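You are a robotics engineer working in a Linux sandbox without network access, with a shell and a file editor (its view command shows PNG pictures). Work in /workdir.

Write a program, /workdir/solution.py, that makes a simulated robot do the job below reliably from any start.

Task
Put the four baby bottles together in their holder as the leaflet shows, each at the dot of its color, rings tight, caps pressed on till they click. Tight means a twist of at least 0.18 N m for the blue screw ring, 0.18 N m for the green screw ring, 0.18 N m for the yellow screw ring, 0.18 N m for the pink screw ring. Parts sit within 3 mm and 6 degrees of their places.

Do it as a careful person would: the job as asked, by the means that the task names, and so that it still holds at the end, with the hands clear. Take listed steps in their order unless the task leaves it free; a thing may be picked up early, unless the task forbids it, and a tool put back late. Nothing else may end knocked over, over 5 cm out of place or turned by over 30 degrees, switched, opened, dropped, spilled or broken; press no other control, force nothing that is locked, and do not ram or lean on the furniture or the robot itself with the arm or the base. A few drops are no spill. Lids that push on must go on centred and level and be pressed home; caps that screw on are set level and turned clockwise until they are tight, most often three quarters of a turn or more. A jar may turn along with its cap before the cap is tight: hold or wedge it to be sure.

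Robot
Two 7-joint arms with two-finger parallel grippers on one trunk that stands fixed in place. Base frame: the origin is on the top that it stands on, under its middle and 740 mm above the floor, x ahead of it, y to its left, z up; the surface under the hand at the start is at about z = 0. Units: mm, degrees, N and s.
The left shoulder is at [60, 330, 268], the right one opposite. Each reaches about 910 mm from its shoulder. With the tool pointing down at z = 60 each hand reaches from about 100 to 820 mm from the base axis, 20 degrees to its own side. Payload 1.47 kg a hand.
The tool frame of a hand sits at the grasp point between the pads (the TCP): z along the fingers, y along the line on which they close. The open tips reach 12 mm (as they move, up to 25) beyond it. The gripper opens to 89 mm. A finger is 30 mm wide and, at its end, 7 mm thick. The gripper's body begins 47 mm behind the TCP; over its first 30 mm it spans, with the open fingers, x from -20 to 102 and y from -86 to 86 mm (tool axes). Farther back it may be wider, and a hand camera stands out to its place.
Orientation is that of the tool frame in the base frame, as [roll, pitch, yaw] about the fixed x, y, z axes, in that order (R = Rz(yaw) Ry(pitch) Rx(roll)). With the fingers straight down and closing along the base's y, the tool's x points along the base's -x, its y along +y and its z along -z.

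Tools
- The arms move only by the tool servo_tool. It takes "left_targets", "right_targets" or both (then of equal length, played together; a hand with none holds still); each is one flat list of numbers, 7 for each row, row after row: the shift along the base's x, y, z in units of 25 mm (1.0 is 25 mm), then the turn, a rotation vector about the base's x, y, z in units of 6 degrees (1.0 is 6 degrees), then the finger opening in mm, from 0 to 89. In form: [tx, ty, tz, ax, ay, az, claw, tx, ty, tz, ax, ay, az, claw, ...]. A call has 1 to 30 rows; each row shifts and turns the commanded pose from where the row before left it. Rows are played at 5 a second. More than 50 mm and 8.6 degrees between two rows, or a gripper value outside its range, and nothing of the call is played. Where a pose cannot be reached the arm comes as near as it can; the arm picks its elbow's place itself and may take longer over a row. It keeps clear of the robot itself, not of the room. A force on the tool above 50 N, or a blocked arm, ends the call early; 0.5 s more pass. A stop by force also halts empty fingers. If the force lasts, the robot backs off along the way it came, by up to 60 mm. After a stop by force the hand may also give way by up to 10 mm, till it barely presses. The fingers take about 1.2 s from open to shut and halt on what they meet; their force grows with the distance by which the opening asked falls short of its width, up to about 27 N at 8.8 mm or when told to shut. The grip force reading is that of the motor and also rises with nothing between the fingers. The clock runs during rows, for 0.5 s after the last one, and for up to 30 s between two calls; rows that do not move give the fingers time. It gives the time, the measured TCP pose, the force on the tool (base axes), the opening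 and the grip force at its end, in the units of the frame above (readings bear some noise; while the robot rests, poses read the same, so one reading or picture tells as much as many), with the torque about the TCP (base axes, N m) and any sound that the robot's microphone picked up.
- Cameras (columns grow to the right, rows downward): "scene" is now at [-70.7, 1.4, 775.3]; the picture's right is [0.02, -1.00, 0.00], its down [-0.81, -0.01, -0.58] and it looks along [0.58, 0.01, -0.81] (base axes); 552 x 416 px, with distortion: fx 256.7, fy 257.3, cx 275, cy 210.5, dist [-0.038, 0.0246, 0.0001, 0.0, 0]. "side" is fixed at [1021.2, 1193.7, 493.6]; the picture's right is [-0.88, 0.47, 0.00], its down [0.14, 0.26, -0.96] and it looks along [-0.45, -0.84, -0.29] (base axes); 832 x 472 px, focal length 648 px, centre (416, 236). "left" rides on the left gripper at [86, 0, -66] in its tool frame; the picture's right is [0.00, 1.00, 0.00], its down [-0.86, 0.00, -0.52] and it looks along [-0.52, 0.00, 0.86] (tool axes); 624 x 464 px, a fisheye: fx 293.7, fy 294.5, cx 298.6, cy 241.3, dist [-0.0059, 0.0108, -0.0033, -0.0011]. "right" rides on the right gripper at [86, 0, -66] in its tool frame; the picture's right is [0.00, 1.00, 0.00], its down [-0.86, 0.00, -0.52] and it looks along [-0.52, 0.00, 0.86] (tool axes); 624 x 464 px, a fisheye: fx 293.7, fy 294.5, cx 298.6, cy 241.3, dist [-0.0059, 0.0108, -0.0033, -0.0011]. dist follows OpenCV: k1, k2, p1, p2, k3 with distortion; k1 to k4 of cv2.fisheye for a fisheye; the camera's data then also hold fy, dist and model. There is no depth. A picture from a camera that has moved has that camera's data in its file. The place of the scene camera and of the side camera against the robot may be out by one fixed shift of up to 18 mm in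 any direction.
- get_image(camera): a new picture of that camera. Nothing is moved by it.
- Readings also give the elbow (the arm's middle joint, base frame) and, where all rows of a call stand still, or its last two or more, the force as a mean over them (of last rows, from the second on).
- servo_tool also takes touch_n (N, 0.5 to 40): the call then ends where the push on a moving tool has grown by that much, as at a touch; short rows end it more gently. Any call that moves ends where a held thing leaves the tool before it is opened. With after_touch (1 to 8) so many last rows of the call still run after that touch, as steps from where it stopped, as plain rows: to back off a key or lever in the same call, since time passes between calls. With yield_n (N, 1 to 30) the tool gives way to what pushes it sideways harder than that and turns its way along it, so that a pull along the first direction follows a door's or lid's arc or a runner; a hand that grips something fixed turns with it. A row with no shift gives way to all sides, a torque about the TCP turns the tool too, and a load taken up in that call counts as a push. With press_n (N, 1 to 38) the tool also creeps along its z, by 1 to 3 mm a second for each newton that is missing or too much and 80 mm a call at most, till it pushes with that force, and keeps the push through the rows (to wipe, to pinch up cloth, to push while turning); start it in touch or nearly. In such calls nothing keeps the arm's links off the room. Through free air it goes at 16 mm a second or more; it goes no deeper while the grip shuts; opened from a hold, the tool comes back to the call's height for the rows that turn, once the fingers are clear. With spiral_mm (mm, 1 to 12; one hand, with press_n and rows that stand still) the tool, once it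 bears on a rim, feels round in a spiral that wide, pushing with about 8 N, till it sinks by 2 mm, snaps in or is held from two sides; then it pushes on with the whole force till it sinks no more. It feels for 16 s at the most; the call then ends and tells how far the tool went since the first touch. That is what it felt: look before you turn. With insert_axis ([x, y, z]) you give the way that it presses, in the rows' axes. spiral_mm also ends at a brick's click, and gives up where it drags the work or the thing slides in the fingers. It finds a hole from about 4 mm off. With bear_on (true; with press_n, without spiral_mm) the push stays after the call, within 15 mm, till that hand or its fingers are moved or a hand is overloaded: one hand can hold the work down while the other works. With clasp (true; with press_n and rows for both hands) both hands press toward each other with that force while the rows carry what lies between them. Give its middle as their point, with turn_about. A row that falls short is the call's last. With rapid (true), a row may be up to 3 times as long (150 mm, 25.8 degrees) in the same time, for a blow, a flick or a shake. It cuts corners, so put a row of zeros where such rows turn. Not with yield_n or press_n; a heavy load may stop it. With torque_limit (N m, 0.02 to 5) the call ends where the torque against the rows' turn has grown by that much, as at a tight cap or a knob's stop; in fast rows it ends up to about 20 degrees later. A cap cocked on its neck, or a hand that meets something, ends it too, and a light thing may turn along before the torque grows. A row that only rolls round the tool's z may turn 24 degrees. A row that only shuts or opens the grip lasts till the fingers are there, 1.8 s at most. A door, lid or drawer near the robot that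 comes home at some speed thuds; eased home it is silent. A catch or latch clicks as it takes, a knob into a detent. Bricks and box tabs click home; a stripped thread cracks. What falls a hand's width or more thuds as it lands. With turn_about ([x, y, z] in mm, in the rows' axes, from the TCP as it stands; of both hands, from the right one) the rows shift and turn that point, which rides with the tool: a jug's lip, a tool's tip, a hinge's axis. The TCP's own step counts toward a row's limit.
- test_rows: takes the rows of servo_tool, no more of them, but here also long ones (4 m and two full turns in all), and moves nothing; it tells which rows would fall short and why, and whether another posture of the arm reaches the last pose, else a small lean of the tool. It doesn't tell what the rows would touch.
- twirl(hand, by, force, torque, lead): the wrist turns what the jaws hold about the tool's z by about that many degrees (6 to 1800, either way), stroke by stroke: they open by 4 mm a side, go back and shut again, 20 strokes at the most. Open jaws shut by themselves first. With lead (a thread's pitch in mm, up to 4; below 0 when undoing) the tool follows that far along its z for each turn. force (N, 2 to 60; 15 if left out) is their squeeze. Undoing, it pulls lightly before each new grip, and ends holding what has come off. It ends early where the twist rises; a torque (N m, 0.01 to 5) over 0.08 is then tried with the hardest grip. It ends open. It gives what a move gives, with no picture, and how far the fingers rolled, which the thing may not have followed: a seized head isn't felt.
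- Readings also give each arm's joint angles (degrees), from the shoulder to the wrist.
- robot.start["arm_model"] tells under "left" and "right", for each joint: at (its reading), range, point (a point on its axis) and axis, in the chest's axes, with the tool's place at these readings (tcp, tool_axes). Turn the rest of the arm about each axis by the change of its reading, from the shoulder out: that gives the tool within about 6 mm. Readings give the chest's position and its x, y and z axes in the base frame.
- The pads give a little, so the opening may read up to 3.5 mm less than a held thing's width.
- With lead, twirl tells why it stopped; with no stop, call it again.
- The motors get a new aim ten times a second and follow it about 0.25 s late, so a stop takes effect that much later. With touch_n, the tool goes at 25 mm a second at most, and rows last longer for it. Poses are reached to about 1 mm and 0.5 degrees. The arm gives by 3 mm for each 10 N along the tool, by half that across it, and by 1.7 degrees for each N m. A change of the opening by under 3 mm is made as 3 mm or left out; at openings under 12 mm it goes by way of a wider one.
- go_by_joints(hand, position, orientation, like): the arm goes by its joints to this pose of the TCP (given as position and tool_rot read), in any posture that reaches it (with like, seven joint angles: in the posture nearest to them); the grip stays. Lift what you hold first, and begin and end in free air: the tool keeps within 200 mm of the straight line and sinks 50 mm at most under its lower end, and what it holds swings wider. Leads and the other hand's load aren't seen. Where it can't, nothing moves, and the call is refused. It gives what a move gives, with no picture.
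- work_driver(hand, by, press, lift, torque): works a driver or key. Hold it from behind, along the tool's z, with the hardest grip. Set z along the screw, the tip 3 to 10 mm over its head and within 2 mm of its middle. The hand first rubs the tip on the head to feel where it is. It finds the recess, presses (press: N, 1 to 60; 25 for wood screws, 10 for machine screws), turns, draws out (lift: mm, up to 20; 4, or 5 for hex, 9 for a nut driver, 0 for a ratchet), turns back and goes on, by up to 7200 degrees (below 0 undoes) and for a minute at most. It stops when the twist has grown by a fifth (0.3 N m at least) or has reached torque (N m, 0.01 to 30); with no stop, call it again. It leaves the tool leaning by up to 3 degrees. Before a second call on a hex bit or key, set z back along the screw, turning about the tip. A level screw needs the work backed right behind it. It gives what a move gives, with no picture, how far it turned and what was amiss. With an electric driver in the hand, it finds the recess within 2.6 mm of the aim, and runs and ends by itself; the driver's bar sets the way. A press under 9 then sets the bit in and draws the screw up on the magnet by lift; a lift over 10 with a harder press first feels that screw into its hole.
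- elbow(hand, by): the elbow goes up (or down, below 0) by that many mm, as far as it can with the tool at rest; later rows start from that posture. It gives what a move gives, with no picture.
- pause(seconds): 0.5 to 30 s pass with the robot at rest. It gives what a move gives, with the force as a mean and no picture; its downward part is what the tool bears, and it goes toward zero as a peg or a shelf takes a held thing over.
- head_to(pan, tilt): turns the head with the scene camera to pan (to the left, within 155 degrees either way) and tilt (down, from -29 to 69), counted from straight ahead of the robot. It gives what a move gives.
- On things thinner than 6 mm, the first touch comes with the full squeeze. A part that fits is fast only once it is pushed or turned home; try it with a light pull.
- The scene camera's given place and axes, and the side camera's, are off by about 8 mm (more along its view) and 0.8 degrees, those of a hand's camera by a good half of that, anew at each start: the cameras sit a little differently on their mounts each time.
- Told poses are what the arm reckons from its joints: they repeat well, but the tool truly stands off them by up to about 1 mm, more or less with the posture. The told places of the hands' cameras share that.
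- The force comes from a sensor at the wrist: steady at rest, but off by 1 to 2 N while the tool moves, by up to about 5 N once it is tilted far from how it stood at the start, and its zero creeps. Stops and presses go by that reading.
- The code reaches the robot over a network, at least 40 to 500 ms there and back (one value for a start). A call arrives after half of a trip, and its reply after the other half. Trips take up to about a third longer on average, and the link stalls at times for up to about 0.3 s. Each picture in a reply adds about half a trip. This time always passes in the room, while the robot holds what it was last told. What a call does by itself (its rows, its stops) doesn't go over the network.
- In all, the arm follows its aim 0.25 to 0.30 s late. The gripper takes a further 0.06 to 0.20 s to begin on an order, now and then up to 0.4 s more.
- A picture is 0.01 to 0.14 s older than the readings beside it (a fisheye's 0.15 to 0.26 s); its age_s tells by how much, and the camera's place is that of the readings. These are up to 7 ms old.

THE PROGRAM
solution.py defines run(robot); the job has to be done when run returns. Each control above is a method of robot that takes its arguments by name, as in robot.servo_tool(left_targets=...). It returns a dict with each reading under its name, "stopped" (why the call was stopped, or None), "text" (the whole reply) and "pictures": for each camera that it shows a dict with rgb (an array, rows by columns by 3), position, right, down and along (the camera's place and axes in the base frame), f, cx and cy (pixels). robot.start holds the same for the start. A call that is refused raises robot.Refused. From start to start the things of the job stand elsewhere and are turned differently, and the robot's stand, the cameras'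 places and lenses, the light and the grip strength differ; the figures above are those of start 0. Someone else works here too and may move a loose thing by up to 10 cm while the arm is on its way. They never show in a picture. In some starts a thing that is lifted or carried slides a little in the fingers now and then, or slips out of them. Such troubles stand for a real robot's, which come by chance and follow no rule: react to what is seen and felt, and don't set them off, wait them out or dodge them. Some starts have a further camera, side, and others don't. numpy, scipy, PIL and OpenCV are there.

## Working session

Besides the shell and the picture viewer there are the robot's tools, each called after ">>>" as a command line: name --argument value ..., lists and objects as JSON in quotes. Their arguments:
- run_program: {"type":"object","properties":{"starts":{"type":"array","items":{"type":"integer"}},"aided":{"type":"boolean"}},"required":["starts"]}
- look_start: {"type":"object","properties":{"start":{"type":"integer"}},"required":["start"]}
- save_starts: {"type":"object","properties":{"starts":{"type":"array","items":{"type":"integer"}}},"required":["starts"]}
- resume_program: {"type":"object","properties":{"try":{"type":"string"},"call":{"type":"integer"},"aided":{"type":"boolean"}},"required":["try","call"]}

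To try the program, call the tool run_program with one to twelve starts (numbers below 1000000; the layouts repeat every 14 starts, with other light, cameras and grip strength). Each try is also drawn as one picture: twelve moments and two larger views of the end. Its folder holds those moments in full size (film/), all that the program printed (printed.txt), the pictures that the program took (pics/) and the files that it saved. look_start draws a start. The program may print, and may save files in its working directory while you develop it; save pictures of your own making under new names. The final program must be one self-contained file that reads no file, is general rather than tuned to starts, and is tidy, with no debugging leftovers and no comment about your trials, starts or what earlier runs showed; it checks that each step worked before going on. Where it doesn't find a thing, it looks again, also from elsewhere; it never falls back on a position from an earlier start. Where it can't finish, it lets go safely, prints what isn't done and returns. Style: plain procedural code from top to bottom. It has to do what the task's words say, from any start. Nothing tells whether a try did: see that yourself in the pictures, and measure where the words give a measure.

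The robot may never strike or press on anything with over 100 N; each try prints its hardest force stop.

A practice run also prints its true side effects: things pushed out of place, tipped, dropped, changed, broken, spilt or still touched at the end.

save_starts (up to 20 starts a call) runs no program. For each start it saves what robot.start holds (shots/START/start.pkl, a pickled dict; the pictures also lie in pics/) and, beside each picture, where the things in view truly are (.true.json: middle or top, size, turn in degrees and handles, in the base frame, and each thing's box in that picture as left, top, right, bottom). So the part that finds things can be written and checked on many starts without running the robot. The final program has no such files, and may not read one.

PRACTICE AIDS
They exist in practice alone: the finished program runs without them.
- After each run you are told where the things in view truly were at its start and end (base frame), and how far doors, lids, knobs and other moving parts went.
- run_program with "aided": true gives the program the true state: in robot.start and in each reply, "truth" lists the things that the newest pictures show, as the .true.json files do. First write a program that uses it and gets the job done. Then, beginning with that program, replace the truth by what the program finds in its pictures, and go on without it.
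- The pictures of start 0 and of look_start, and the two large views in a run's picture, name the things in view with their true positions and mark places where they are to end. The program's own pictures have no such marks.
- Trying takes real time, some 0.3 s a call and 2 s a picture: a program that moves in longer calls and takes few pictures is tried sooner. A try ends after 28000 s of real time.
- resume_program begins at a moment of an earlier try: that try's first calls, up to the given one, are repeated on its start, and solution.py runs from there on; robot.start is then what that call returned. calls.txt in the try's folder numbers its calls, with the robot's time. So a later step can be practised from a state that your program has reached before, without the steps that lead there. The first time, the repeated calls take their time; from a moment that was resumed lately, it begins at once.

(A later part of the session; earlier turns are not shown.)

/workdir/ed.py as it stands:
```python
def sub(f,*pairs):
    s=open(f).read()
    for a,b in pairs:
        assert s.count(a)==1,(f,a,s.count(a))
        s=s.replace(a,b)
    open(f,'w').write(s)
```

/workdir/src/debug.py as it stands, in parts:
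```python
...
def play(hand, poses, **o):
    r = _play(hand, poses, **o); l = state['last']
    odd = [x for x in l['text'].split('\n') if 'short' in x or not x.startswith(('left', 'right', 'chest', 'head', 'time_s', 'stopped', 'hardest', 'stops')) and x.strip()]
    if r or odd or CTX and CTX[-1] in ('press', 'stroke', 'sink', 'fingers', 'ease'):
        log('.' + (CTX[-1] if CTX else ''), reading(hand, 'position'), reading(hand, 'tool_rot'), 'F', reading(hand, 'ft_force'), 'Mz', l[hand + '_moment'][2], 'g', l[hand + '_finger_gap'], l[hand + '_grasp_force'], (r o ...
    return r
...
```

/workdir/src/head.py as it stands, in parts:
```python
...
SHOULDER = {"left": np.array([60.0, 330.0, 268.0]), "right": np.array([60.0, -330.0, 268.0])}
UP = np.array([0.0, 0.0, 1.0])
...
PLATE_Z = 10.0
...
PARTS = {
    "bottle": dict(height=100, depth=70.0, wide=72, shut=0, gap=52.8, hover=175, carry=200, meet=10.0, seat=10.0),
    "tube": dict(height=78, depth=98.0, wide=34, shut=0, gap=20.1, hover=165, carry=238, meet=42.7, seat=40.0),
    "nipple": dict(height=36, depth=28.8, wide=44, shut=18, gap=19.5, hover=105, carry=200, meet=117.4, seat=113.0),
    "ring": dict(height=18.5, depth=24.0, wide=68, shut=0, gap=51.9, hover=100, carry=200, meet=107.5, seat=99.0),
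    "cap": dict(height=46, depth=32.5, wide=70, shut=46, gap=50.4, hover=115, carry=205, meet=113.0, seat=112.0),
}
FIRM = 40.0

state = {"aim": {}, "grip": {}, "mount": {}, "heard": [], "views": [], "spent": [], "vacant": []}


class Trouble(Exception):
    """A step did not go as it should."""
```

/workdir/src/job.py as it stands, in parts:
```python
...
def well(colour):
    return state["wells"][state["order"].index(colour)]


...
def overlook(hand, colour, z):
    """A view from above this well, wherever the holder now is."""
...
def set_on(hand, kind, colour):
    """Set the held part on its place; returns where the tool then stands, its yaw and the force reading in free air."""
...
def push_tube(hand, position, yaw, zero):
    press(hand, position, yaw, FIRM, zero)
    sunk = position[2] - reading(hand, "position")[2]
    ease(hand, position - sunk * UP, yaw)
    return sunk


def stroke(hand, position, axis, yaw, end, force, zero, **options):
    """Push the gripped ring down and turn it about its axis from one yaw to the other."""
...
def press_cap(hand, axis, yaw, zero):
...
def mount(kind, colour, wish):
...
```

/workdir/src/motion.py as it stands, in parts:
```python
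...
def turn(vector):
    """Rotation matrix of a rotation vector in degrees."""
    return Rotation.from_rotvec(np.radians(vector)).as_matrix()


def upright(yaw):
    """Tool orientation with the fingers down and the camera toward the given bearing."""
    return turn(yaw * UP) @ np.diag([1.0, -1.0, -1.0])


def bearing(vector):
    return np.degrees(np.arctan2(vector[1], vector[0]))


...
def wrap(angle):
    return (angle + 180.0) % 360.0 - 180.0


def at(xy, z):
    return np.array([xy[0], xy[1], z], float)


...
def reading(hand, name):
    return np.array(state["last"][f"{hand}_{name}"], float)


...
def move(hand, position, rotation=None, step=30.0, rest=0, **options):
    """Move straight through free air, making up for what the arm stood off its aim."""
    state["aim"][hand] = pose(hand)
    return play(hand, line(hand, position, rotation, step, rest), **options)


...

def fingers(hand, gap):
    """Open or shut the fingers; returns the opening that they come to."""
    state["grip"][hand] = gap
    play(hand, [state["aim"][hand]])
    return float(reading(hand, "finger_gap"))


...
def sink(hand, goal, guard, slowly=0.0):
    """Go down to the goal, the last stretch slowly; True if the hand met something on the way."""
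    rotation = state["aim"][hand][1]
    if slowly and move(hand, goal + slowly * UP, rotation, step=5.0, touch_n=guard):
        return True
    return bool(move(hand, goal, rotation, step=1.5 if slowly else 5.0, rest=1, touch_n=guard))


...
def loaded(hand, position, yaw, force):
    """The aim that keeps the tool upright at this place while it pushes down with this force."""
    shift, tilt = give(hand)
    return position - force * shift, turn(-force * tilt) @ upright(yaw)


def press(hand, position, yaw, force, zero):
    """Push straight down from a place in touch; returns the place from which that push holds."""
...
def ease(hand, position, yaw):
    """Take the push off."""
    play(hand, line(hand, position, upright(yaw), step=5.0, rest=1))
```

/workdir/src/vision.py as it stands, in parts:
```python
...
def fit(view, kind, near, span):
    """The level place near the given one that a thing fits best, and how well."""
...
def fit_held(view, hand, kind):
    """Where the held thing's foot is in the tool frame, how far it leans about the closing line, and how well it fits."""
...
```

```bash
cd /workdir && cat src/job.py src/debug.py build.sh lg.sh
```

```text
# ---------------------------------------------------------------- finding the holder and the parts

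def dot_rows(view, order):
    """Sets of dots that lie in a row as the holder's do, each as {number in the row: (pixel, place)}."""
    found = view.setdefault("dots", None) or dots(view)
    view["dots"] = found
    for first, last in itertools.combinations(range(4), 2):
        for (_, one), (_, other) in itertools.product(found[order[first]], found[order[last]]):
            if abs(apart(one, other) / (last - first) - DOT_PITCH) < 5.0:
                places = one + np.outer(np.arange(4) - first, other - one) / (last - first)
                yield {k: dot for k in range(4) for dot in found[order[k]] if apart(dot[1], places[k]) < 4.0}


def wells_from(view, row):
    """The four wells and the bearing from them to their dots, reckoned from the dot nearest to the camera."""
    angle = bearing(row[min(row)][1] - row[max(row)][1]) - 90.0
    nearest = min(row, key=lambda k: apart(row[k][1], view["eye"]))
    places = row[nearest][1] + np.outer(nearest - np.arange(4), at(DOT_PITCH * heading(angle + 90.0), 0.0))
    return places - at(DOT_TO_WELL * heading(angle), 0.0), wrap(angle)


def spot_holder(view):
    """Note where the holder is and, the first time, the order of its colours; returns the dots seen."""
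    if "order" not in state:
        options = [(np.mean([fit(view, "well", place, 4.0)[1] for place in wells_from(view, row)[0]]), order)
                   for order in itertools.permutations(COLOURS) for row in list(dot_rows(view, order))[:1] if len(row) == 4]
        if not options or max(options)[0] < 0.5:
            return None
        state["order"] = max(options)[1]
    row = max(dot_rows(view, state["order"]), key=len, default={})
    if len(row) < 3:
        return None
    state["wells"], state["facing"] = wells_from(view, row)
    return row


def well(colour):
    return state["wells"][state["order"].index(colour)]


def take_turn(hand):
    """Get the other arm out of this one's way."""
    park(HANDS[1 - HANDS.index(hand)])


def survey():
    """Yield views of the table from one place after another."""
    for hand, radius, angle in (("left", 400, -8), ("right", 380, -10), ("right", 500, 28), ("left", 500, -30),
                                ("right", 340, 45), ("left", 340, -45), ("right", 360, -35), ("left", 460, 10)):
        take_turn(hand)
        state["grip"][hand] = OPEN
        try:
            travel(hand, at(SHOULDER[hand][:2] + radius * heading(angle), PARK_Z), 0.0)
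        except Trouble:
            pass
        yield look(hand)


def find_holder():
    for view in survey():
        state["views"].append(view)
        if spot_holder(view):
            return
    raise Trouble("the holder was not found")


def within(hand, place, near, far):
    """The place, brought to between these distances from the arm's foot."""
    foot = SHOULDER[hand]
    return at(foot[:2] + np.clip(apart(place, foot), near, far) * heading(bearing(place - foot)), place[2])


def calibrate(hand):
    """Find how the camera really sits on the hand, from the holder's dots seen from three sides."""
    take_turn(hand)
    for _ in range(3):
        facing, seen = state["facing"], []
        middle = state["wells"].mean(0)[:2] + 41.0 * heading(facing) + SIDE[hand] * 40.0 * heading(facing + 90.0)
        for z, yaw in ((240.0, 60.0), (240.0, -60.0), (280.0, 0.0), (150.0, 0.0)):
            travel(hand, within(hand, at(middle, z), 260.0, 620.0), facing + yaw)
            view = look(hand)
            seen += [(view, k, pixel) for k, (pixel, _) in (spot_holder(view) or {}).items()]

        def misses(guess):
            places = at(guess[6:8], DOT_Z) - np.outer(np.arange(4), at(DOT_PITCH * heading(guess[8] + 90.0), 0.0))
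            off = [project(mounted(view, guess[:6]), places[k]) - pixel for view, k, pixel in seen]
            return np.concatenate([*off, guess[:3] * 0.04, guess[3:6] * 0.3])

        if len(seen) >= 12:
            first = state["wells"][0][:2] + DOT_TO_WELL * heading(state["facing"])
            best = least_squares(misses, np.r_[np.zeros(6), first, state["facing"]])
            if best.fun[:-6].std() < 0.7:
                state["mount"][hand] = best.x[:6]
                return
        else:
            find_holder()
    raise Trouble(f"the {hand} camera could not be calibrated")


def tint_of(kind, colour):
    return {"tube": "white", "nipple": "cream"}.get(kind, colour)


def loose(kind, place):
    """Whether a part could be waiting at this place."""
    return (apart(state["wells"], place).min() > 55.0 and min(apart(SHOULDER[hand], place) for hand in HANDS) < REACH)


def sightings(kind, colour):
    """Yield places where the part may be: first from the views at hand, then from new ones."""
    fresh = survey()
    while True:
        hits = [(min(score, 0.85) + score / 10 - apart(place, well(colour)) / 2000.0, place) for view in state["views"]
                for score, place in search(view, kind, tint_of(kind, colour)) if score > 0.5 and loose(kind, place)]
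        for _, place in sorted(hits, key=lambda hit: -hit[0]):
            if all(other != kind or apart(place, spent) > 30.0 for other, spent in state["spent"]):
                yield place
        view = next(fresh, None)
        if view is None:
            return
        state["views"].append(view)


def clear_yaw(hand, place, wish):
    """The yaw nearest to the wish at which the gripper's body keeps off the bottles in the holder."""
    def merit(yaw):
        x, y = ((state["wells"] - place) @ upright(yaw))[:, :2].T
        gaps = np.hypot(np.maximum(np.abs(x - 41.0) - 61.0, 0.0), np.maximum(np.abs(y) - 86.0, 0.0))
        return min(gaps.min(), 50.0) - abs(wrap(yaw - wish)) / 10.0

    return max(bearing(place - SHOULDER[hand]) + np.arange(-120.0, 121.0, 5.0), key=merit)


def hover(hand, kind, colour, place, wish):
    """Look for the part near the place, then once more from just above it; returns its foot, or None."""
    part, tint = PARTS[kind], tint_of(kind, colour)
    state["grip"][hand] = part["wide"]
    for _ in range(4):
        yaw = clear_yaw(hand, place, wish) if part["depth"] < 60 else wish
        travel(hand, at(place[:2] - 20.0 * heading(yaw), part["hover"]), yaw)
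        view = look(hand)
        spot_holder(view)
        hits = [(score if tint in COLOURS else min(score, 0.8) - apart(spot, place) / 1000.0, spot)
                for score, spot in search(view, kind, tint, 130.0, place) if score > 0.55 and loose(kind, spot)]
        if not hits:
            return None
        spot = max(hits, key=lambda hit: hit[0])[1]
        spot = fit_height(view, kind, spot, [spot[2]] if kind == "tube" else [0.0, PLATE_Z])[0]
        if apart(spot, place) < 15.0:
            move(hand, spot + (part["height"] + tip(part["wide"]) + 12.0) * UP, upright(yaw), step=10.0, rest=1, touch_n=6.0)
            closer, score = fit(look(hand), kind, spot, 3.0)
            if score > 0.6:
                return closer
        place = spot
    return None


# ---------------------------------------------------------------- handling the parts

def pick(hand, kind, place):
    part = PARTS[kind]
    goal = place + part["depth"] * UP
    state["held"] = hand, kind, None
    if kind == "tube":
        sink(hand, goal - 3.0 * UP, 3.0, 7.0)
        felt = reading(hand, "position")[2]
        move(hand, at(goal, felt + 0.8))
        blocked = abs(felt - goal[2]) > 2.5
    else:
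        blocked = sink(hand, goal, 6.0)
    if blocked:
        raise Trouble(f"the fingers did not get round the {kind}")
    if abs(fingers(hand, part["shut"]) - part["gap"]) > 3.0:
        raise Trouble(f"the fingers did not close on the {kind}")
    state["held"] = hand, kind, place
    position, rotation = pose(hand)
    state["foot"] = (place - position) @ rotation * [1.0, 0.0, 1.0]
    rise(hand, part["carry"])
    if not holding():
        raise Trouble(f"the {kind} slipped out")
    state["spent"].append((kind, place))


def holding():
    if not state["held"] or state["held"][2] is None:
        return False
    hand, kind, _ = state["held"]
    return reading(hand, "finger_gap") > PARTS[kind]["gap"] - (0.8 if kind == "nipple" else 3.0)


def let_go(hand, kind):
    part = PARTS[kind]
    fingers(hand, min(part["wide"], part["gap"] + 14.0))
    state["held"] = hand, kind, None


def withdraw():
    """After trouble: rise with what is still held, else open and rise."""
    if state["held"]:
        hand, kind, _ = state["held"]
        state["aim"][hand] = pose(hand)
        if not holding():
            fingers(hand, PARTS[kind]["wide"])
            state["held"] = None
        rise(hand, PARTS[kind]["carry"])


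def fetch(kind, colour, wish):
    """Find the part and take it up with a hand that reaches its well."""
    for place in itertools.islice(sightings(kind, colour), 6):
        hand = min(HANDS, key=lambda h: (max(apart(SHOULDER[h], place), apart(SHOULDER[h], well(colour))) > REACH,
                                         apart(SHOULDER[h], place)))
        take_turn(hand)
        seen = hover(hand, kind, colour, place, wish)
        if seen is not None:
            return pick(hand, kind, seen)
        state["spent"].append((kind, place))
    raise Trouble(f"the {kind} was not found")


def overlook(hand, colour, z):
    """A view from above this well, wherever the holder now is."""
    for _ in range(3):
        place, facing = well(colour), state["facing"]
        travel(hand, at(place[:2] - 30.0 * heading(facing), z), facing, z)
        view = look(hand)
        if spot_holder(view) and apart(well(colour), place) < 12.0:
            return view
    raise Trouble("the holder is not in sight")


def seated(view, kind, colour):
    """Where the part shows on its bottle, or None."""
    place, score = fit(view, kind, at(well(colour), PARTS[kind]["seat"]), 3.0)
    return place if score > 0.4 else None


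def set_on(hand, kind, colour):
    """Set the held part on its place; returns where the tool then stands, its yaw and the force reading in free air."""
    part = PARTS[kind]
    view = overlook(hand, colour, part["carry"])
    zero = reading(hand, "ft_force")[2]
    foot, tilt, score, unmoved = fit_held(view, hand, kind)
    under = {"bottle": "well", "cap": "ring"}.get(kind, "bottle")
    target, fitted = fit(view, under, at(well(colour), PARTS["ring"]["seat"] if kind == "cap" else PLATE_Z), 3.0)
    if score < 0.4 or fitted < 0.3:
        raise Trouble(f"the {kind} or its place does not show")
    if score < unmoved + 0.25:
        foot = state["foot"]
    yaw = state["facing"]
    goal = at(target, part["meet"]) - upright(yaw) @ foot
    lead = {"bottle": 30.0, "tube": 76.0, "nipple": 10.0, "ring": 44.0, "cap": 40.0}[kind]
    move(hand, at(goal, reading(hand, "position")[2]), upright(yaw), step=15.0, rest=1)
    move(hand, goal + lead * UP, upright(yaw), step=15.0, rest=1)
    if kind == "nipple":
        sink(hand, goal, 4.0, 4.0)
    else:
        if kind == "bottle" and sink(hand, goal + 10.0 * UP, 10.0):
            raise Trouble("the bottle did not go into its well")
        sink(hand, goal - 7.0 * UP, 5.0, 11.0)
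    position = reading(hand, "position")
    if position[2] - goal[2] > 4.0:
        raise Trouble(f"the {kind} met something {position[2] - goal[2]:.0f} mm over its place")
    return at(goal, position[2]), yaw, zero, target


def push_tube(hand, position, yaw, zero):
    press(hand, position, yaw, FIRM, zero)
    sunk = position[2] - reading(hand, "position")[2]
    ease(hand, position - sunk * UP, yaw)
    return sunk


def stroke(hand, position, axis, yaw, end, force, zero, **options):
    """Push the gripped ring down and turn it about its axis from one yaw to the other."""
    position = press(hand, position, yaw, force, zero)
    angles = np.linspace(0.0, end - yaw, int(abs(end - yaw) / 8.0) + 2)[1:]
    arm = position - at(axis, position[2])
    path = [(at(axis, position[2] + angle / 180.0) + turn(angle * UP) @ arm, yaw + angle) for angle in angles]
    stopped = play(hand, [loaded(hand, *step, force) for step in path], **options)
    now, rotation = pose(hand)
    if not stopped:
        ease(hand, at(path[-1][0], now[2] + 0.5), end)
    return stopped, now[2], yaw + wrap(bearing(rotation[:, 0]) - yaw)


def screw_ring(hand, position, yaw, zero, axis):
    middle = bearing(axis - SHOULDER[hand])
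    stroke(hand, position, axis, yaw, min(middle - 80.0, yaw - 60.0), 8.0, zero)
    for count in range(9):
        fingers(hand, 58.0)
        if count == 0:
            rise(hand, PARTS["ring"]["meet"] + 10.0 + tip(47.0) + 3.0)
        z = reading(hand, "position")[2] + 1.5
        travel(hand, at(axis, z), middle + 80.0, 0.0)
        move(hand, at(axis, z), upright(middle + 80.0))
        fingers(hand, 0.0)
        stopped, z, _ = stroke(hand, at(axis, z - 1.5), axis, middle + 80.0, middle - 80.0, 20.0 if count < 2 else FIRM, zero, torque_limit=0.25)
        if stopped:
            break
    fingers(hand, 58.0)


def press_cap(hand, axis, yaw, zero):
    top = PARTS["cap"]["meet"] + PARTS["cap"]["height"] + tip(0.0)
    rise(hand, top + 10.0)
    state["grip"][hand] = 0.0
    move(hand, at(axis, top + 8.0), upright(yaw))
    fingers(hand, 0.0)
    state["heard"] = []
    sink(hand, at(axis, top - 4.0), 4.0, 7.0)
    position = at(axis, reading(hand, "position")[2])
    press(hand, position, yaw, FIRM, zero)
    ease(hand, position, yaw)


def mount(kind, colour, wish):
    if not holding():
        fetch(kind, colour, wish)
    hand = state["held"][0]
    position, yaw, zero, axis = set_on(hand, kind, colour)
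    if kind == "tube":
        push_tube(hand, position, yaw, zero)
    if kind == "ring":
        screw_ring(hand, position, yaw, zero, axis)
    let_go(hand, kind)
    if kind == "cap":
        press_cap(hand, axis, yaw, zero)
    rise(hand, SAFE_Z)
    state["grip"][hand] = OPEN
    if seated(overlook(hand, colour, SAFE_Z), kind, colour) is None:
        raise Trouble(f"the {kind} does not show in its place")
    state["held"] = None


def run(robot):
    state.update(robot=robot, last=robot.start, held=None)
    for hand in HANDS:
        state["grip"][hand], state["aim"][hand] = OPEN, pose(hand)
    find_holder()
    for hand in HANDS[::-1]:
        calibrate(hand)
    for kind in PARTS:
        for colour in state["order"][::-1]:
            for wish in (0.0, 0.0, 40.0):
                try:
                    mount(kind, colour, wish)
                    break
                except Trouble:
                    withdraw()
            else:
                return
    for hand in HANDS:
        park(hand)


# ---- development wrapper
import pickle, traceback, time as _time
LOG = open('log.txt', 'w'); REC = []; CTX = []
np.set_printoptions(precision=1, suppress=True, linewidth=250)
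def _f(x):
    if isinstance(x, dict): return '{..}'
    if isinstance(x, (tuple, list)): return '(' + ' '.join(_f(y) for y in x) + ')'
    if isinstance(x, np.ndarray): return '[' + ','.join(f'{y:.1f}' for y in x.ravel()) + ']' if x.size < 9 else 'M'
    if isinstance(x, (float, np.floating)): return f'{x:.2f}'
    return str(x)[:150]
def log(*a): print(f"{state['last']['time_s']:.0f}", ' ' * len(CTX), *[x if isinstance(x, str) else _f(x) for x in a], file=LOG, flush=True)
def _wrap(name, enter=True, only=None):
    f = globals()[name]
    def g(*a, **k):
        show = only is None or CTX and CTX[-1] in only
        if enter and show: log('>' + name, a)
        CTX.append(name)
        try: r = f(*a, **k)
        except Trouble as e:
            if show: log('!' + name, str(e))
            raise
        finally: CTX.pop()
        if show and r is not None: log('<' + name, *([] if enter else [a]), r)
        return r
    globals()[name] = g
_play, _look, _run = play, look, run
def play(hand, poses, **o):
    r = _play(hand, poses, **o); l = state['last']
    odd = [x for x in l['text'].split('\n') if 'short' in x or not x.startswith(('left', 'right', 'chest', 'head', 'time_s', 'stopped', 'hardest', 'stops')) and x.strip()]
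    if r or odd or CTX and CTX[-1] in ('press', 'stroke', 'sink', 'fingers', 'ease'):
        log('.' + (CTX[-1] if CTX else ''), reading(hand, 'position'), reading(hand, 'tool_rot'), 'F', reading(hand, 'ft_force'), 'Mz', l[hand + '_moment'][2], 'g', l[hand + '_finger_gap'], l[hand + '_grasp_force'], (r or '').split('; the commanded')[0][-90:], ' '.join(odd)[-250:] + (str(l[hand + '_joint angles']) if 'short' in l['text'] else ''))
    return r
def look(hand):
    v = _look(hand); REC.append((list(CTX), state.get('job'), hand, v['told'], pose(hand), state['mount'].get(hand), state.get('wells'), state.get('facing'), state.get('foot'))); log('look', len(REC) - 1, hand, pose(hand)[0], *([state['foot']] if 'set_on' in CTX else []))
    return v
_mount = mount
def mount(kind, colour, *a):
    state['job'] = kind, colour
    return _mount(kind, colour, *a)
for n in ('mount', 'calibrate', 'hover', 'pick', 'set_on', 'stroke', 'press_cap', 'push_tube', 'put_down'):
    if n in globals(): _wrap(n)
for n in ('fit_held', 'seated', 'fit_height'): _wrap(n, False)
for n in ('press', 'sink', 'fingers', 'ease', 'overlook', 'travel', 'search'): _wrap(n, False, ())
_wrap('fit', False, ('set_on', 'seated', 'hover'))
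def run(robot):
    try: _run(robot)
    except Exception: log(traceback.format_exc()); print(traceback.format_exc()[-400:])
    log('mounts', *state['mount'].values())
    pickle.dump(REC, open('rec.pkl', 'wb'))
#!/bin/bash
cd /workdir; cat src/head.py src/motion.py src/vision.py src/job.py "$@" > solution.py; python3 -m py_compile solution.py; rm -rf __pycache__
#!/bin/bash
sed 's/({\.\.} /(/; s/stopped in row [0-9]* ([a-z]* hand): //; s/the force on the tool changed by as much as was asked/TOUCH/; s/^\([0-9]*\) */\1 /; s/\[-\?180.0,/[180,/' runs/$1/log.txt | cut -c1-${2:-200}
```

```bash
cd /workdir && ./lg.sh 022_start3 220 | awk '/mount \(ring/{f=1} f' | head -150
```

```text
471 >mount (ring blue 0.00)
471 >hover (left ring blue [462.1,397.4,10.0] 0.00)
475 look 59 left [441.6,398.0,100.2]
475 <fit_height (ring [462.1,394.7,10.0] (0.00 10.00)) ([462.1,394.7,10.0] 1.53)
478 look 60 left [462.6,394.5,59.6]
478 <fit (ring [462.1,394.7,10.0] 3.00) ([462.5,394.5,10.0] 1.43)
478 <hover [462.5,394.5,10.0]
478 >pick (left ring [462.5,394.5,10.0])
481 .sink [462.8,394.4,33.6] [-179.8,-0.1,-0.5] F [0.2,0.2,0.0] Mz 0.01 g 67.50 0.10  
483 .fingers [462.9,394.4,33.8] [-179.8,-0.2,-0.5] F [0.3,0.4,0.5] Mz 0.01 g 51.90 27.50  
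485 >set_on (left ring blue)
490 look 61 left [418.2,-126.8,200.1] [-0.5,0.0,23.8]
490 <fit_held (left ring) ([-1.8,-0.9,25.3] -0.83 1.46 1.37)
490 <fit (bottle [446.8,-127.7,10.0] 3.00) ([443.6,-127.5,10.0] 0.89)
496 .sink [445.4,-128.1,138.1] [179.9,-0.4,-0.8] F [1.2,-0.3,4.3] Mz 0.02 g 51.90 27.00  
498 .sink [444.4,-127.9,131.4] [-179.9,0.1,-0.9] F [0.2,0.1,1.3] Mz 0.02 g 51.90 27.10 TOUCH 
498 <set_on ([444.1,-127.5,131.4] -1.12 0.60 [443.6,-127.5,10.0])
498 >stroke (left [444.1,-127.5,131.4] [443.6,-127.5,10.0] -1.12 -130.02 8.00 0.60)
499 .press [444.3,-127.4,131.3] [179.9,0.1,-1.2] F [1.6,-0.3,7.7] Mz 0.01 g 51.90 27.50  
504 .stroke [443.5,-127.9,129.9] [-179.6,0.1,-130.0] F [1.8,-1.5,6.7] Mz 0.04 g 51.90 27.40  
505 .ease [442.6,-127.6,130.7] [-179.8,0.2,-130.1] F [1.4,-0.6,-0.4] Mz 0.01 g 51.90 26.80  
505 <stroke (None 129.90 -130.00)
506 .fingers [442.7,-127.4,131.4] [179.9,-0.2,-130.1] F [0.3,0.1,0.7] Mz 0.02 g 58.50 0.00  
515 .fingers [443.7,-126.9,145.4] [-179.8,-0.1,29.9] F [0.2,-0.3,0.8] Mz 0.02 g 47.10 27.50  
515 >stroke (left [443.6,-127.5,143.4] [443.6,-127.5,10.0] 29.98 -130.02 20.00 0.60)
518 .press [443.8,-127.2,144.8] [-179.7,-0.1,29.9] F [-0.4,0.2,21.5] Mz 0.02 g 47.10 27.70  
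523 .stroke [442.8,-128.3,143.4] [-179.9,-0.1,-130.0] F [-0.7,-1.1,18.3] Mz 0.02 g 47.10 27.10  
525 .ease [443.5,-127.5,148.1] [180,-0.1,-130.2] F [0.2,-0.2,2.1] Mz 0.01 g 25.20 28.20 the held thing left the tool 
525 <stroke (None 143.40 -130.00)
527 .fingers [443.5,-127.5,148.1] [180,-0.1,-130.2] F [0.0,-0.2,0.5] Mz 0.02 g 58.50 0.10  
535 .fingers [443.2,-126.9,149.5] [180,-0.3,30.0] F [0.2,-0.2,0.6] Mz 0.01 g 24.90 28.20  
535 >stroke (left [443.6,-127.5,148.1] [443.6,-127.5,10.0] 29.98 -130.02 20.00 0.60)
537 .press [443.5,-127.8,149.1] [-179.9,-0.2,30.0] F [-1.2,2.1,22.1] Mz 0.02 g 24.90 27.50  
545 .stroke [443.1,-128.2,149.0] [179.9,-0.2,-129.5] F [-1.3,1.1,22.0] Mz 0.16 g 24.30 27.50  
546 .ease [443.1,-128.3,150.2] [179.9,-0.1,-129.9] F [0.2,-0.2,0.5] Mz 0.01 g 27.30 28.40  
546 <stroke (None 149.00 -129.50)
548 .fingers [443.1,-128.3,150.2] [179.9,-0.1,-129.9] F [0.3,0.0,0.7] Mz 0.01 g 57.90 0.10  
556 .fingers [443.4,-128.0,152.2] [-179.7,-0.1,29.8] F [0.1,-0.2,1.2] Mz 0.02 g 22.80 27.90  
556 >stroke (left [443.6,-127.5,150.2] [443.6,-127.5,10.0] 29.98 -130.02 40.00 0.60)
558 .press [443.4,-128.0,152.2] [-179.8,-0.1,29.8] F [-1.6,1.0,24.1] Mz 0.08 g 25.20 27.30  
560 .press [443.3,-127.7,152.2] [-179.9,-0.1,29.8] F [-1.9,2.4,40.3] Mz 0.02 g 25.20 27.50  
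562 .stroke [442.9,-127.9,152.3] [-179.8,-0.1,28.8] F [-0.4,0.2,1.7] Mz 0.01 g 25.20 28.10 the torque grew by the amount asked 
562 <stroke (the torque grew by the amount asked; the commanded pose is now the measured one 152.30 28.80)
563 .fingers [443.3,-127.9,152.3] [-179.9,-0.1,28.8] F [0.0,-0.1,0.5] Mz 0.01 g 57.90 0.10  
564 .fingers [443.3,-127.9,152.2] [-179.9,-0.1,28.8] F [0.2,0.2,0.5] Mz 0.01 g 66.00 0.00  
568 look 62 left [416.8,-127.2,200.0]
568 <fit (ring [443.1,-127.3,99.0] 3.00) ([440.7,-127.7,99.0] 0.93)
568 <seated (ring blue) [440.7,-127.7,99.0]
568 >mount (ring green 0.00)
568 >hover (left ring green [462.1,228.4,10.0] 0.00)
572 look 63 left [447.1,215.4,99.7]
572 <fit_height (ring [462.3,226.3,10.0] (0.00 10.00)) ([462.3,226.3,10.0] 1.64)
575 look 64 left [461.5,226.9,59.2]
575 <fit (ring [462.3,226.3,10.0] 3.00) ([462.5,226.1,10.0] 1.57)
575 <hover [462.5,226.1,10.0]
575 >pick (left ring [462.5,226.1,10.0])
578 .sink [463.3,225.8,34.3] [179.9,0.2,41.0] F [0.4,0.2,0.8] Mz 0.02 g 68.10 0.00  
580 .fingers [463.2,225.9,34.5] [179.9,0.2,41.0] F [0.4,0.1,0.8] Mz 0.01 g 53.70 26.80  
582 >set_on (left ring green)
585 look 65 left [415.2,-42.0,199.9] [-0.4,-0.0,24.5]
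585 <fit_held (left ring) ([-1.8,-1.0,26.0] -0.65 1.40 1.33)
585 <fit (bottle [446.4,-42.0,10.0] 3.00) ([443.0,-43.2,10.0] 0.85)
591 .sink [443.9,-43.5,139.8] [180,0.1,-1.8] F [-0.2,0.0,1.6] Mz 0.01 g 53.70 26.70 TOUCH 
591 !set_on the ring met something 8 mm over its place
591 !mount the ring met something 8 mm over its place
593 >mount (ring green 0.00)
593 >set_on (left ring green)
594 look 66 left [416.1,-40.7,199.7] [-0.4,-0.0,24.5]
594 <fit_held (left ring) ([-1.9,-0.7,25.8] -0.60 1.43 1.37)
594 <fit (bottle [446.3,-42.3,10.0] 3.00) ([442.5,-43.5,10.0] 0.77)
600 .sink [444.2,-43.9,139.2] [179.9,-0.1,-1.8] F [-0.3,0.7,5.3] Mz 0.01 g 53.70 27.20  
601 .sink [443.4,-42.8,132.3] [180,0.2,-1.8] F [0.2,0.1,2.0] Mz 0.00 g 53.70 27.00 TOUCH 
601 <set_on ([442.9,-43.5,132.3] -1.86 0.40 [442.5,-43.5,10.0])
601 >stroke (left [442.9,-43.5,132.3] [442.5,-43.5,10.0] -1.86 -124.31 8.00 0.40)
603 .press [442.6,-43.6,132.2] [-179.8,-0.1,-2.3] F [1.2,0.1,7.7] Mz 0.01 g 53.70 27.10  
607 .stroke [443.5,-43.1,130.5] [-179.5,0.0,-124.4] F [3.8,-0.7,4.2] Mz 0.03 g 53.70 27.00  
608 .ease [442.1,-43.3,131.7] [-179.6,-0.1,-124.4] F [2.2,-0.1,-0.3] Mz 0.00 g 53.70 27.00  
608 <stroke (None 130.50 -124.40)
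609 .fingers [441.9,-43.7,131.9] [-179.8,-0.3,-124.5] F [0.0,0.1,0.9] Mz 0.01 g 57.60 0.00  
618 .fingers [442.6,-43.5,145.5] [180,0.0,36.0] F [0.3,0.1,2.9] Mz 0.01 g 46.80 26.50  
618 >stroke (left [442.5,-43.5,143.2] [442.5,-43.5,10.0] 35.69 -124.31 20.00 0.40)
621 .press [443.0,-43.9,145.1] [-179.8,0.0,36.0] F [-0.2,0.2,23.1] Mz 0.00 g 46.80 26.50  
622 .press [442.7,-43.7,145.1] [-179.8,0.0,36.0] F [0.4,-0.1,21.6] Mz 0.00 g 46.80 26.50  
627 .stroke [444.1,-42.5,143.6] [-179.7,0.3,-124.0] F [2.9,1.3,19.4] Mz -0.04 g 46.80 27.00  
629 .ease [443.4,-42.8,148.1] [-179.6,0.3,-124.2] F [0.5,0.9,2.4] Mz -0.04 g 24.90 27.20 the held thing left the tool 
629 <stroke (None 143.60 -124.00)
631 .fingers [443.3,-42.9,148.1] [-179.6,0.3,-124.2] F [0.1,0.3,0.8] Mz -0.01 g 58.50 0.00  
639 .fingers [442.1,-43.6,149.2] [179.9,-0.1,35.8] F [0.5,0.1,0.5] Mz 0.01 g 24.30 27.80  
639 >stroke (left [442.5,-43.5,148.1] [442.5,-43.5,10.0] 35.69 -124.31 20.00 0.40)
641 .press [443.2,-44.1,148.5] [179.8,-0.1,35.9] F [-0.1,1.4,20.6] Mz 0.14 g 24.90 28.00  
646 .stroke [444.1,-43.4,148.2] [179.9,0.2,-123.7] F [2.9,-0.1,20.7] Mz 0.20 g 27.60 28.50  
648 .ease [442.1,-43.6,148.9] [-179.9,0.2,-124.1] F [0.8,0.5,1.5] Mz 0.00 g 27.60 27.70  
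648 <stroke (None 148.20 -123.70)
649 .fingers [442.1,-43.5,148.8] [-179.9,0.1,-124.2] F [0.1,0.2,0.4] Mz 0.00 g 58.50 0.00  
657 .fingers [443.5,-44.0,150.6] [179.9,-0.3,35.6] F [0.1,0.1,1.1] Mz 0.00 g 23.70 27.90  
657 >stroke (left [442.5,-43.5,148.8] [442.5,-43.5,10.0] 35.69 -124.31 40.00 0.40)
659 .press [443.6,-43.5,150.1] [179.7,-0.1,35.6] F [1.2,1.4,23.5] Mz -0.04 g 23.70 27.90  
662 .press [443.6,-44.0,150.2] [-179.6,0.0,35.6] F [1.6,1.1,39.5] Mz -0.12 g 24.00 28.10  
662 .stroke [443.5,-44.2,150.3] [-179.5,0.0,35.3] F [0.4,0.3,1.6] Mz -0.02 g 23.70 27.70 the torque grew by the amount asked 
662 <stroke (the torque grew by the amount asked; the commanded pose is now the measured one 150.30 35.30)
664 .fingers [443.6,-44.3,150.3] [-179.5,0.0,35.3] F [0.0,0.1,0.7] Mz 0.00 g 57.60 0.00  
665 .fingers [443.6,-44.3,150.3] [-179.5,0.0,35.3] F [0.4,0.1,0.7] Mz 0.00 g 65.70 0.00  
669 look 67 left [415.9,-41.1,200.2]
669 <fit (ring [444.7,-42.4,99.0] 3.00) ([440.9,-43.0,99.0] 0.96)
669 <seated (ring green) [440.9,-43.0,99.0]
669 >mount (ring yellow 0.00)
669 >hover (left ring yellow [462.3,481.4,10.0] 0.00)
674 look 68 left [442.3,481.2,99.6]
674 <fit_height (ring [462.1,478.7,10.0] (0.00 10.00)) ([462.1,478.7,10.0] 1.52)
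678 look 69 left [462.7,478.5,60.3]
678 <fit (ring [462.1,478.7,10.0] 3.00) ([462.3,478.5,10.0] 1.34)
678 <hover [462.3,478.5,10.0]
678 >pick (left ring [462.3,478.5,10.0])
680 .sink [462.3,478.8,33.8] [180,0.0,0.6] F [0.1,-0.3,0.7] Mz 0.00 g 67.50 0.10  
682 .fingers [462.3,478.8,34.0] [180,0.0,0.6] F [0.1,0.0,1.0] Mz 0.00 g 51.90 26.90  
684 >set_on (left ring yellow)
688 look 70 left [418.1,43.6,200.1] [-0.0,0.0,24.0]
688 <fit_held (left ring) ([-1.7,-0.4,25.1] -0.63 1.41 1.33)
688 <fit (bottle [448.3,42.5,10.0] 3.00) ([444.7,42.5,10.0] 0.81)
694 .sink [445.0,42.0,139.2] [179.8,-0.3,-2.4] F [0.3,0.4,1.0] Mz 0.00 g 51.90 27.40 TOUCH 
694 !set_on the ring met something 8 mm over its place
694 !mount the ring met something 8 mm over its place
696 >mount (ring yellow 0.00)
696 >set_on (left ring yellow)
697 look 71 left [418.0,44.0,199.9] [-0.0,0.0,24.0]
697 <fit_held (left ring) ([-1.4,-0.6,25.2] -0.69 1.41 1.35)
697 <fit (bottle [448.6,42.5,10.0] 3.00) ([444.6,42.7,10.0] 0.77)
703 .sink [444.9,41.8,139.1] [179.8,-0.2,-1.9] F [0.2,0.3,1.5] Mz 0.00 g 51.90 27.10 TOUCH 
703 !set_on the ring met something 8 mm over its place
703 !mount the ring met something 8 mm over its place
704 >mount (ring yellow 40.00)
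704 >set_on (left ring yellow)
706 look 72 left [418.5,43.9,200.1] [-0.0,0.0,24.0]
706 <fit_held (left ring) ([-1.6,-0.6,25.6] -0.72 1.42 1.37)
706 <fit (bottle [448.7,42.6,10.0] 3.00) ([444.7,42.4,10.0] 0.78)
712 .sink [445.7,41.8,138.9] [-179.9,0.0,-2.4] F [0.3,0.0,1.6] Mz 0.00 g 51.90 27.40 TOUCH 
712 !set_on the ring met something 7 mm over its place
712 !mount the ring met something 7 mm over its place
713 mounts [-0.2,-1.6,1.8,0.5,-0.1,-0.3] [2.3,-1.1,2.7,-0.0,-0.0,-0.1]
```

```bash
cd /workdir && cat dev.py vr.py ed.py; ls; ls runs | tail -30; tail -5 runs/022_start3/calls.txt | cut -c1-200; wc -l runs/022_start3/calls.txt
```

```text
from data import *
for f in ('head','motion','vision','job'): exec(open(f'src/{f}.py').read())
np.set_printoptions(precision=2,suppress=True,linewidth=200)
def rec(path):
    T,r=pickle.load(open(path,'rb')); return things(T),r
def calib(pics,verbose=True):
    vs=[develop(p,np.zeros(6)) for p in pics]; ob=[dots(v) for v in vs]
    P=np.array([np.median([d[1] for o in ob for d in o[c]],0) for c in COLOURS])
    obs=[(v,i,d[0]) for v,o in zip(vs,ob) for i,c in enumerate(COLOURS) for d in o[c] if np.linalg.norm(d[1]-P[i])<15]
    def row(p): return at(p[6:8],DOT_Z)+np.outer(DOT_PITCH*np.array([1.5,.5,-.5,-1.5]),at(heading(p[8]),0))
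    def res(p): return np.r_[np.concatenate([project(mounted(v,p[:6]),row(p)[i])-px for v,i,px in obs]),p[:6]*0.15/np.array([4,4,4,.5,.5,.5])]
    r=least_squares(res,np.r_[np.zeros(6),P.mean(0)[:2],bearing(P[0]-P[3])])
    if verbose: print('cal',r.x,len(obs),'rms',r.fun[:-6].std().round(2))
    return r.x[:6],r.x[6:]
def overlay(v,kind,p,lean=np.eye(3),size=360,draw=True):
    pts,_=outlines(v,kind,p[None],lean,48); px=project(v,pts[0]); c=(px.max(0)+px.min(0))/2; s=size/(np.ptp(px,axis=0).max()*1.25)
    M=np.array([[s,0,size/2-s*c[0]],[0,s,size/2-s*c[1]]]); im=cv2.warpAffine(v['told']['rgb'],M,(size,size),flags=cv2.INTER_CUBIC)
    im=np.clip(im*(235./max(60,np.percentile(im,99))),0,255).astype(np.uint8)[...,::-1].copy()
    if draw:
        for q in px: cv2.circle(im,tuple(np.round((M@[*q,1])*8).astype(int).tolist()),8,(0,0,255),-1,cv2.LINE_AA,3)
    return im
def montage(ims,cols,out='a'):
    while len(ims)%cols: ims.append(np.zeros_like(ims[0]))
    cv2.imwrite(f'v/{out}.png',np.vstack([np.hstack(ims[i:i+cols]) for i in range(0,len(ims),cols)]))
def run_rec(r): return pickle.load(open(f'runs/{r}/rec.pkl','rb'))
def view_of(x): return develop(x[3],np.zeros(6) if x[5] is None else x[5])
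def fit3(v,kind,p):
    p=fit_height(v,kind,p,p[2]+np.arange(-8,9,2.))[0]
    r=minimize(lambda q:-match(v,kind,q[None])[0],p,method='Nelder-Mead',options={'initial_simplex':p+np.vstack([np.zeros(3),np.eye(3)*.7]),'xatol':.02,'fatol':1e-4})
    return r.x,-r.fun
SKIN['well']=(30,22)
import sys,pickle,cv2,numpy as np
# vr.py out scale cols run idx...
out,sc,cols=sys.argv[1],float(sys.argv[2]),int(sys.argv[3])
rec=pickle.load(open(sys.argv[4]+'/rec.pkl','rb'))
ims=[]
for i in map(int,sys.argv[5:]):
    im=np.ascontiguousarray(rec[i][3]['rgb'][...,::-1]); cv2.putText(im,f'{i} {rec[i][1]} {rec[i][2]}',(5,20),0,0.6,(0,0,255),2)
    ims.append(cv2.resize(im,None,fx=sc,fy=sc,interpolation=cv2.INTER_CUBIC if sc>1 else cv2.INTER_AREA))
while len(ims)%cols: ims.append(np.zeros_like(ims[0]))
cv2.imwrite('v/'+out+'.png',np.vstack([np.hstack(ims[i:i+cols]) for i in range(0,len(ims),cols)]))
def sub(f,*pairs):
    s=open(f).read()
    for a,b in pairs:
        assert s.count(a)==1,(f,a,s.count(a))
        s=s.replace(a,b)
    open(f,'w').write(s)
Q3.pkl
add.py
build.sh
cal0.py
data.py
dev.py
e1.py
e10.py
e11.py
e2.py
e3.py
e4.py
e5.py
e6.py
e7.py
e8.py
e9.py
ed.py
lg.sh
lib_dev.py
mk.sh
opt.py
pics
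runs
shots
solution.py
src
start0
t1.py
t2.py
t3.py
t4.py
t5.py
t6.py
t7.py
t8.py
v
vr.py
vw.py
002_start5
004_start0
005_start3
006_start3
007_start3
008_start3
009_start3
010_start3
011_start3
012_start3
013_start3
014_start3
015_start3
016_start3
017_start4
017_start5
018_start3
019_start3
020_start3
021_start3
022_start3
372 706.1 s get_image
373 707.7 s servo_tool
374 709.0 s servo_tool
375 711.7 s servo_tool
376 713.2 s servo_tool
376 runs/022_start3/calls.txt
```

```bash
cd /workdir && awk '$2>465 && $2<478' runs/022_start3/calls.txt; python3 - <<'E'
from ed import sub
s=open('src/job.py').read()
a=s.index('def set_on('); b=s.index('def push_tube(')
s=s[:a]+'''def set_on(hand, kind, colour):
    """Set the held part on its place; returns where the tool then stands, its yaw and the force reading in free air."""
    part = PARTS[kind]
    view = overlook(hand, colour, part["carry"])
    zero = reading(hand, "ft_force")[2]
    foot, tilt, score, unmoved = fit_held(view, hand, kind)
    under = part["under"]
    target, fitted = fit(view, under, at(well(colour), PARTS[under]["seat"] if under in PARTS else PLATE_Z), 3.0)
    if score < 0.4 or fitted < 0.3:
        raise Trouble(f"the {kind} or its place does not show")
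    if score < unmoved + 0.25:
        foot = state["foot"]
    yaw = state["facing"]
    goal = at(target, part["meet"]) - upright(yaw) @ foot
    lead = {"bottle": 30.0, "tube": 76.0, "nipple": 10.0, "ring": 44.0, "cap": 40.0}[kind]
    move(hand, at(goal, reading(hand, "position")[2]), upright(yaw), step=15.0, rest=1)
    move(hand, goal + lead * UP, upright(yaw), step=15.0, rest=1)
    if kind == "nipple":
        sink(hand, goal, 4.0, 4.0)
    else:
        if kind in ("bottle", "ring") and sink(hand, goal + 3.0 * UP, 10.0):
            raise Trouble(f"the {kind} met something on its way down")
        sink(hand, goal - 7.0 * UP, 5.0, 0.0 if kind in ("bottle", "ring") else 11.0)
    position = reading(hand, "position")
    if position[2] - goal[2] > 4.0:
        raise Trouble(f"the {kind} met something {position[2] - goal[2]:.0f} mm over its place")
    return at(goal, position[2]), yaw, zero, target


'''+s[b:]
a=s.index('def stroke('); b=s.index('def press_cap(')
s=s[:a]+'''def stroke(hand, position, axis, yaw, end, force, zero):
    """Push the gripped ring down and turn it from one yaw to the other; returns whether it was stopped and how far it sank."""
    position = press(hand, position, yaw, force, zero)
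    before = reading(hand, "position")[2]
    angles = np.linspace(0.0, end - yaw, int(abs(end - yaw) / 8.0) + 2)[1:]
    arm = position - at(axis, position[2])
    path = [(at(axis, position[2] + THREAD * angle / 360.0) + turn(angle * UP) @ arm, yaw + angle) for angle in angles]
    stopped = play(hand, [loaded(hand, *step, force) for step in path], torque_limit=TWIST)
    z = reading(hand, "position")[2]
    if not stopped:
        ease(hand, at(path[-1][0], z), end)
    return stopped, before - z


def regrip(hand, axis, z, yaw):
    """Open, roll back to this yaw and take the ring by its upper step, the fingertips just over its ledge."""
    fingers(hand, 58.0)
    roll(hand, yaw)
    for _ in range(4):
        move(hand, at(axis, z), upright(yaw), step=10.0, rest=1)
        gap = fingers(hand, 0.0)
        if abs(gap - RING_STEP) < 2.5:
            return z
        fingers(hand, 58.0)
        z += 2.0 if gap > RING_STEP else -3.0
    raise Trouble("the fingers did not close on the ring")


def screw_ring(hand, position, yaw, zero, axis):
    middle = bearing(axis - SHOULDER[hand])
    z = PARTS["ring"]["meet"] + LEDGE_GRIP
    z -= stroke(hand, position, axis, yaw, min(middle - 80.0, yaw - 60.0), 10.0, zero)[1]
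    for count in range(8):
        z = regrip(hand, axis, z, middle + 80.0)
        stopped, sunk = stroke(hand, at(axis, z), axis, middle + 80.0, middle - 80.0, 20.0 if count < 2 else FIRM, zero)
        z -= sunk
        if stopped and "torque" in stopped and z < PARTS["ring"]["seat"] + LEDGE_GRIP + 2.0:
            return z
    raise Trouble("the ring did not come tight")


'''+s[b:]
open('src/job.py','w').write(s)
sub('src/head.py',('meet=10.0, seat=10.0)','meet=10.0, seat=10.0, under="well")'),('seat=40.0)','seat=40.0, under="bottle")'),('seat=113.0)','seat=113.0, under="tube")'),('seat=99.0)','seat=99.0, under="nipple")'),('seat=112.0)','seat=112.0, under="ring")'),
('FIRM = 40.0\n','FIRM = 40.0\nTHREAD = 4.0\nTWIST = 0.24\nRING_STEP = 46.5\nLEDGE_GRIP = 36.2\n'))
sub('src/motion.py',('def fingers(','''def roll(hand, yaw):
    """Turn the wrist alone to this yaw."""
    position, rotation = state["aim"][hand]
    middle = bearing(position - SHOULDER[hand])
    by = wrap(yaw - middle) - wrap(bearing(rotation[:, 0]) - middle)
    angles = np.linspace(0.0, by, int(abs(by) / 23.0) + 2)[1:]
    play(hand, [(position, turn(-angle * rotation[:, 2]) @ rotation) for angle in [*angles, by]])


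def fingers('''))
sub('src/debug.py',("def mount(kind, colour, *a):\n","ONLY = None\ndef mount(kind, colour, *a):\n    if ONLY and kind not in ONLY and (kind, colour) not in ONLY: return\n"),("'push_tube', 'put_down'","'push_tube', 'put_down', 'screw_ring'"),("'fingers', 'ease'):\n        log","'fingers', 'ease', 'roll'):\n        log"),("'ease', 'overlook'","'ease', 'roll', 'overlook'"))
E
echo "ONLY=('ring','cap')" > /tmp/only.py; ./build.sh src/debug.py /tmp/only.py
```

```text
253 465.3 s servo_tool
254 466.8 s servo_tool
255 468.1 s servo_tool
256 469.4 s servo_tool
257 470.9 s servo_tool
258 471.0 s get_image
259 475.1 s servo_tool
260 475.3 s get_image
```

>>> resume_program --try "runs/022_start3" --call 257

```text
start 3: the program ran to its end; ended at 1116 s after 326 calls; force stops 0; side effects: none; picture: runs/023_start3/film.png
truly, at the start (base frame, mm): bottle holder middle [456.0, -1.0, 16.0], turned 89.0 degrees; blue baby bottle middle [463.0, -282.0, 60.0], turned 89.0 degrees; vent tube middle [554.0, -391.0, 52.0], turned 89.0 degrees; rubber nipple middle [546.0, 226.0, 28.0], turned 90.0 degrees; green baby bottle middle [378.0, -329.0, 60.0], turned 89.0 degrees; vent tube middle [554.0, -335.0, 52.0], turned 89.0 degrees; rubber nipple middle [546.0, 310.0, 28.0], turned 90.0 degrees; yellow baby bottle middle [379.0, -237.0, 60.0], turned 89.0 degrees; vent tube middle [555.0, -279.0, 52.0], turned 89.0 degrees; rubber nipple middle [546.0, 394.0, 28.0], turned 90.0 degrees; pink baby bottle middle [462.0, -374.0, 60.0], turned 89.0 degrees; vent tube middle [555.0, -223.0, 52.0], turned 89.0 degrees; rubber nipple middle [546.0, 478.0, 28.0], turned 90.0 degrees; blue screw ring middle [462.0, 394.0, 19.0], turned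 90.0 degrees; blue bottle cap middle [376.0, 310.0, 33.0], turned 90.0 degrees; green screw ring middle [462.0, 226.0, 19.0], turned 90.0 degrees
truly, at the end (base frame, mm): bottle holder middle [456.0, -1.0, 16.0], turned 89.0 degrees; blue baby bottle middle [446.0, -128.0, 60.0], turned 82.0 degrees; vent tube middle [450.0, 42.0, 79.0], turned 85.0 degrees; rubber nipple middle [446.0, -128.0, 131.0], turned 88.0 degrees; green baby bottle middle [448.0, -43.0, 60.0], turned 83.0 degrees; vent tube middle [452.0, 127.0, 79.0], turned 86.0 degrees; rubber nipple middle [448.0, -42.0, 131.0], turned 91.0 degrees; yellow baby bottle middle [450.0, 42.0, 60.0], turned 84.0 degrees; vent tube middle [446.0, -128.0, 79.0], turned 81.0 degrees; rubber nipple middle [449.0, 42.0, 131.0], turned 84.0 degrees; pink baby bottle middle [452.0, 127.0, 60.0], turned 86.0 degrees; vent tube middle [448.0, -43.0, 79.0], turned 84.0 degrees; rubber nipple middle [452.0, 127.0, 131.0], turned 83.0 degrees; blue screw ring middle [446.0, -128.0, 109.0], turned 77.0 degrees; blue bottle cap middle [446.0, -128.0, 135.0], turned 88.0 degrees; green screw ring middle [448.0, -43.0, 109.0], turned 36.0 degrees
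```

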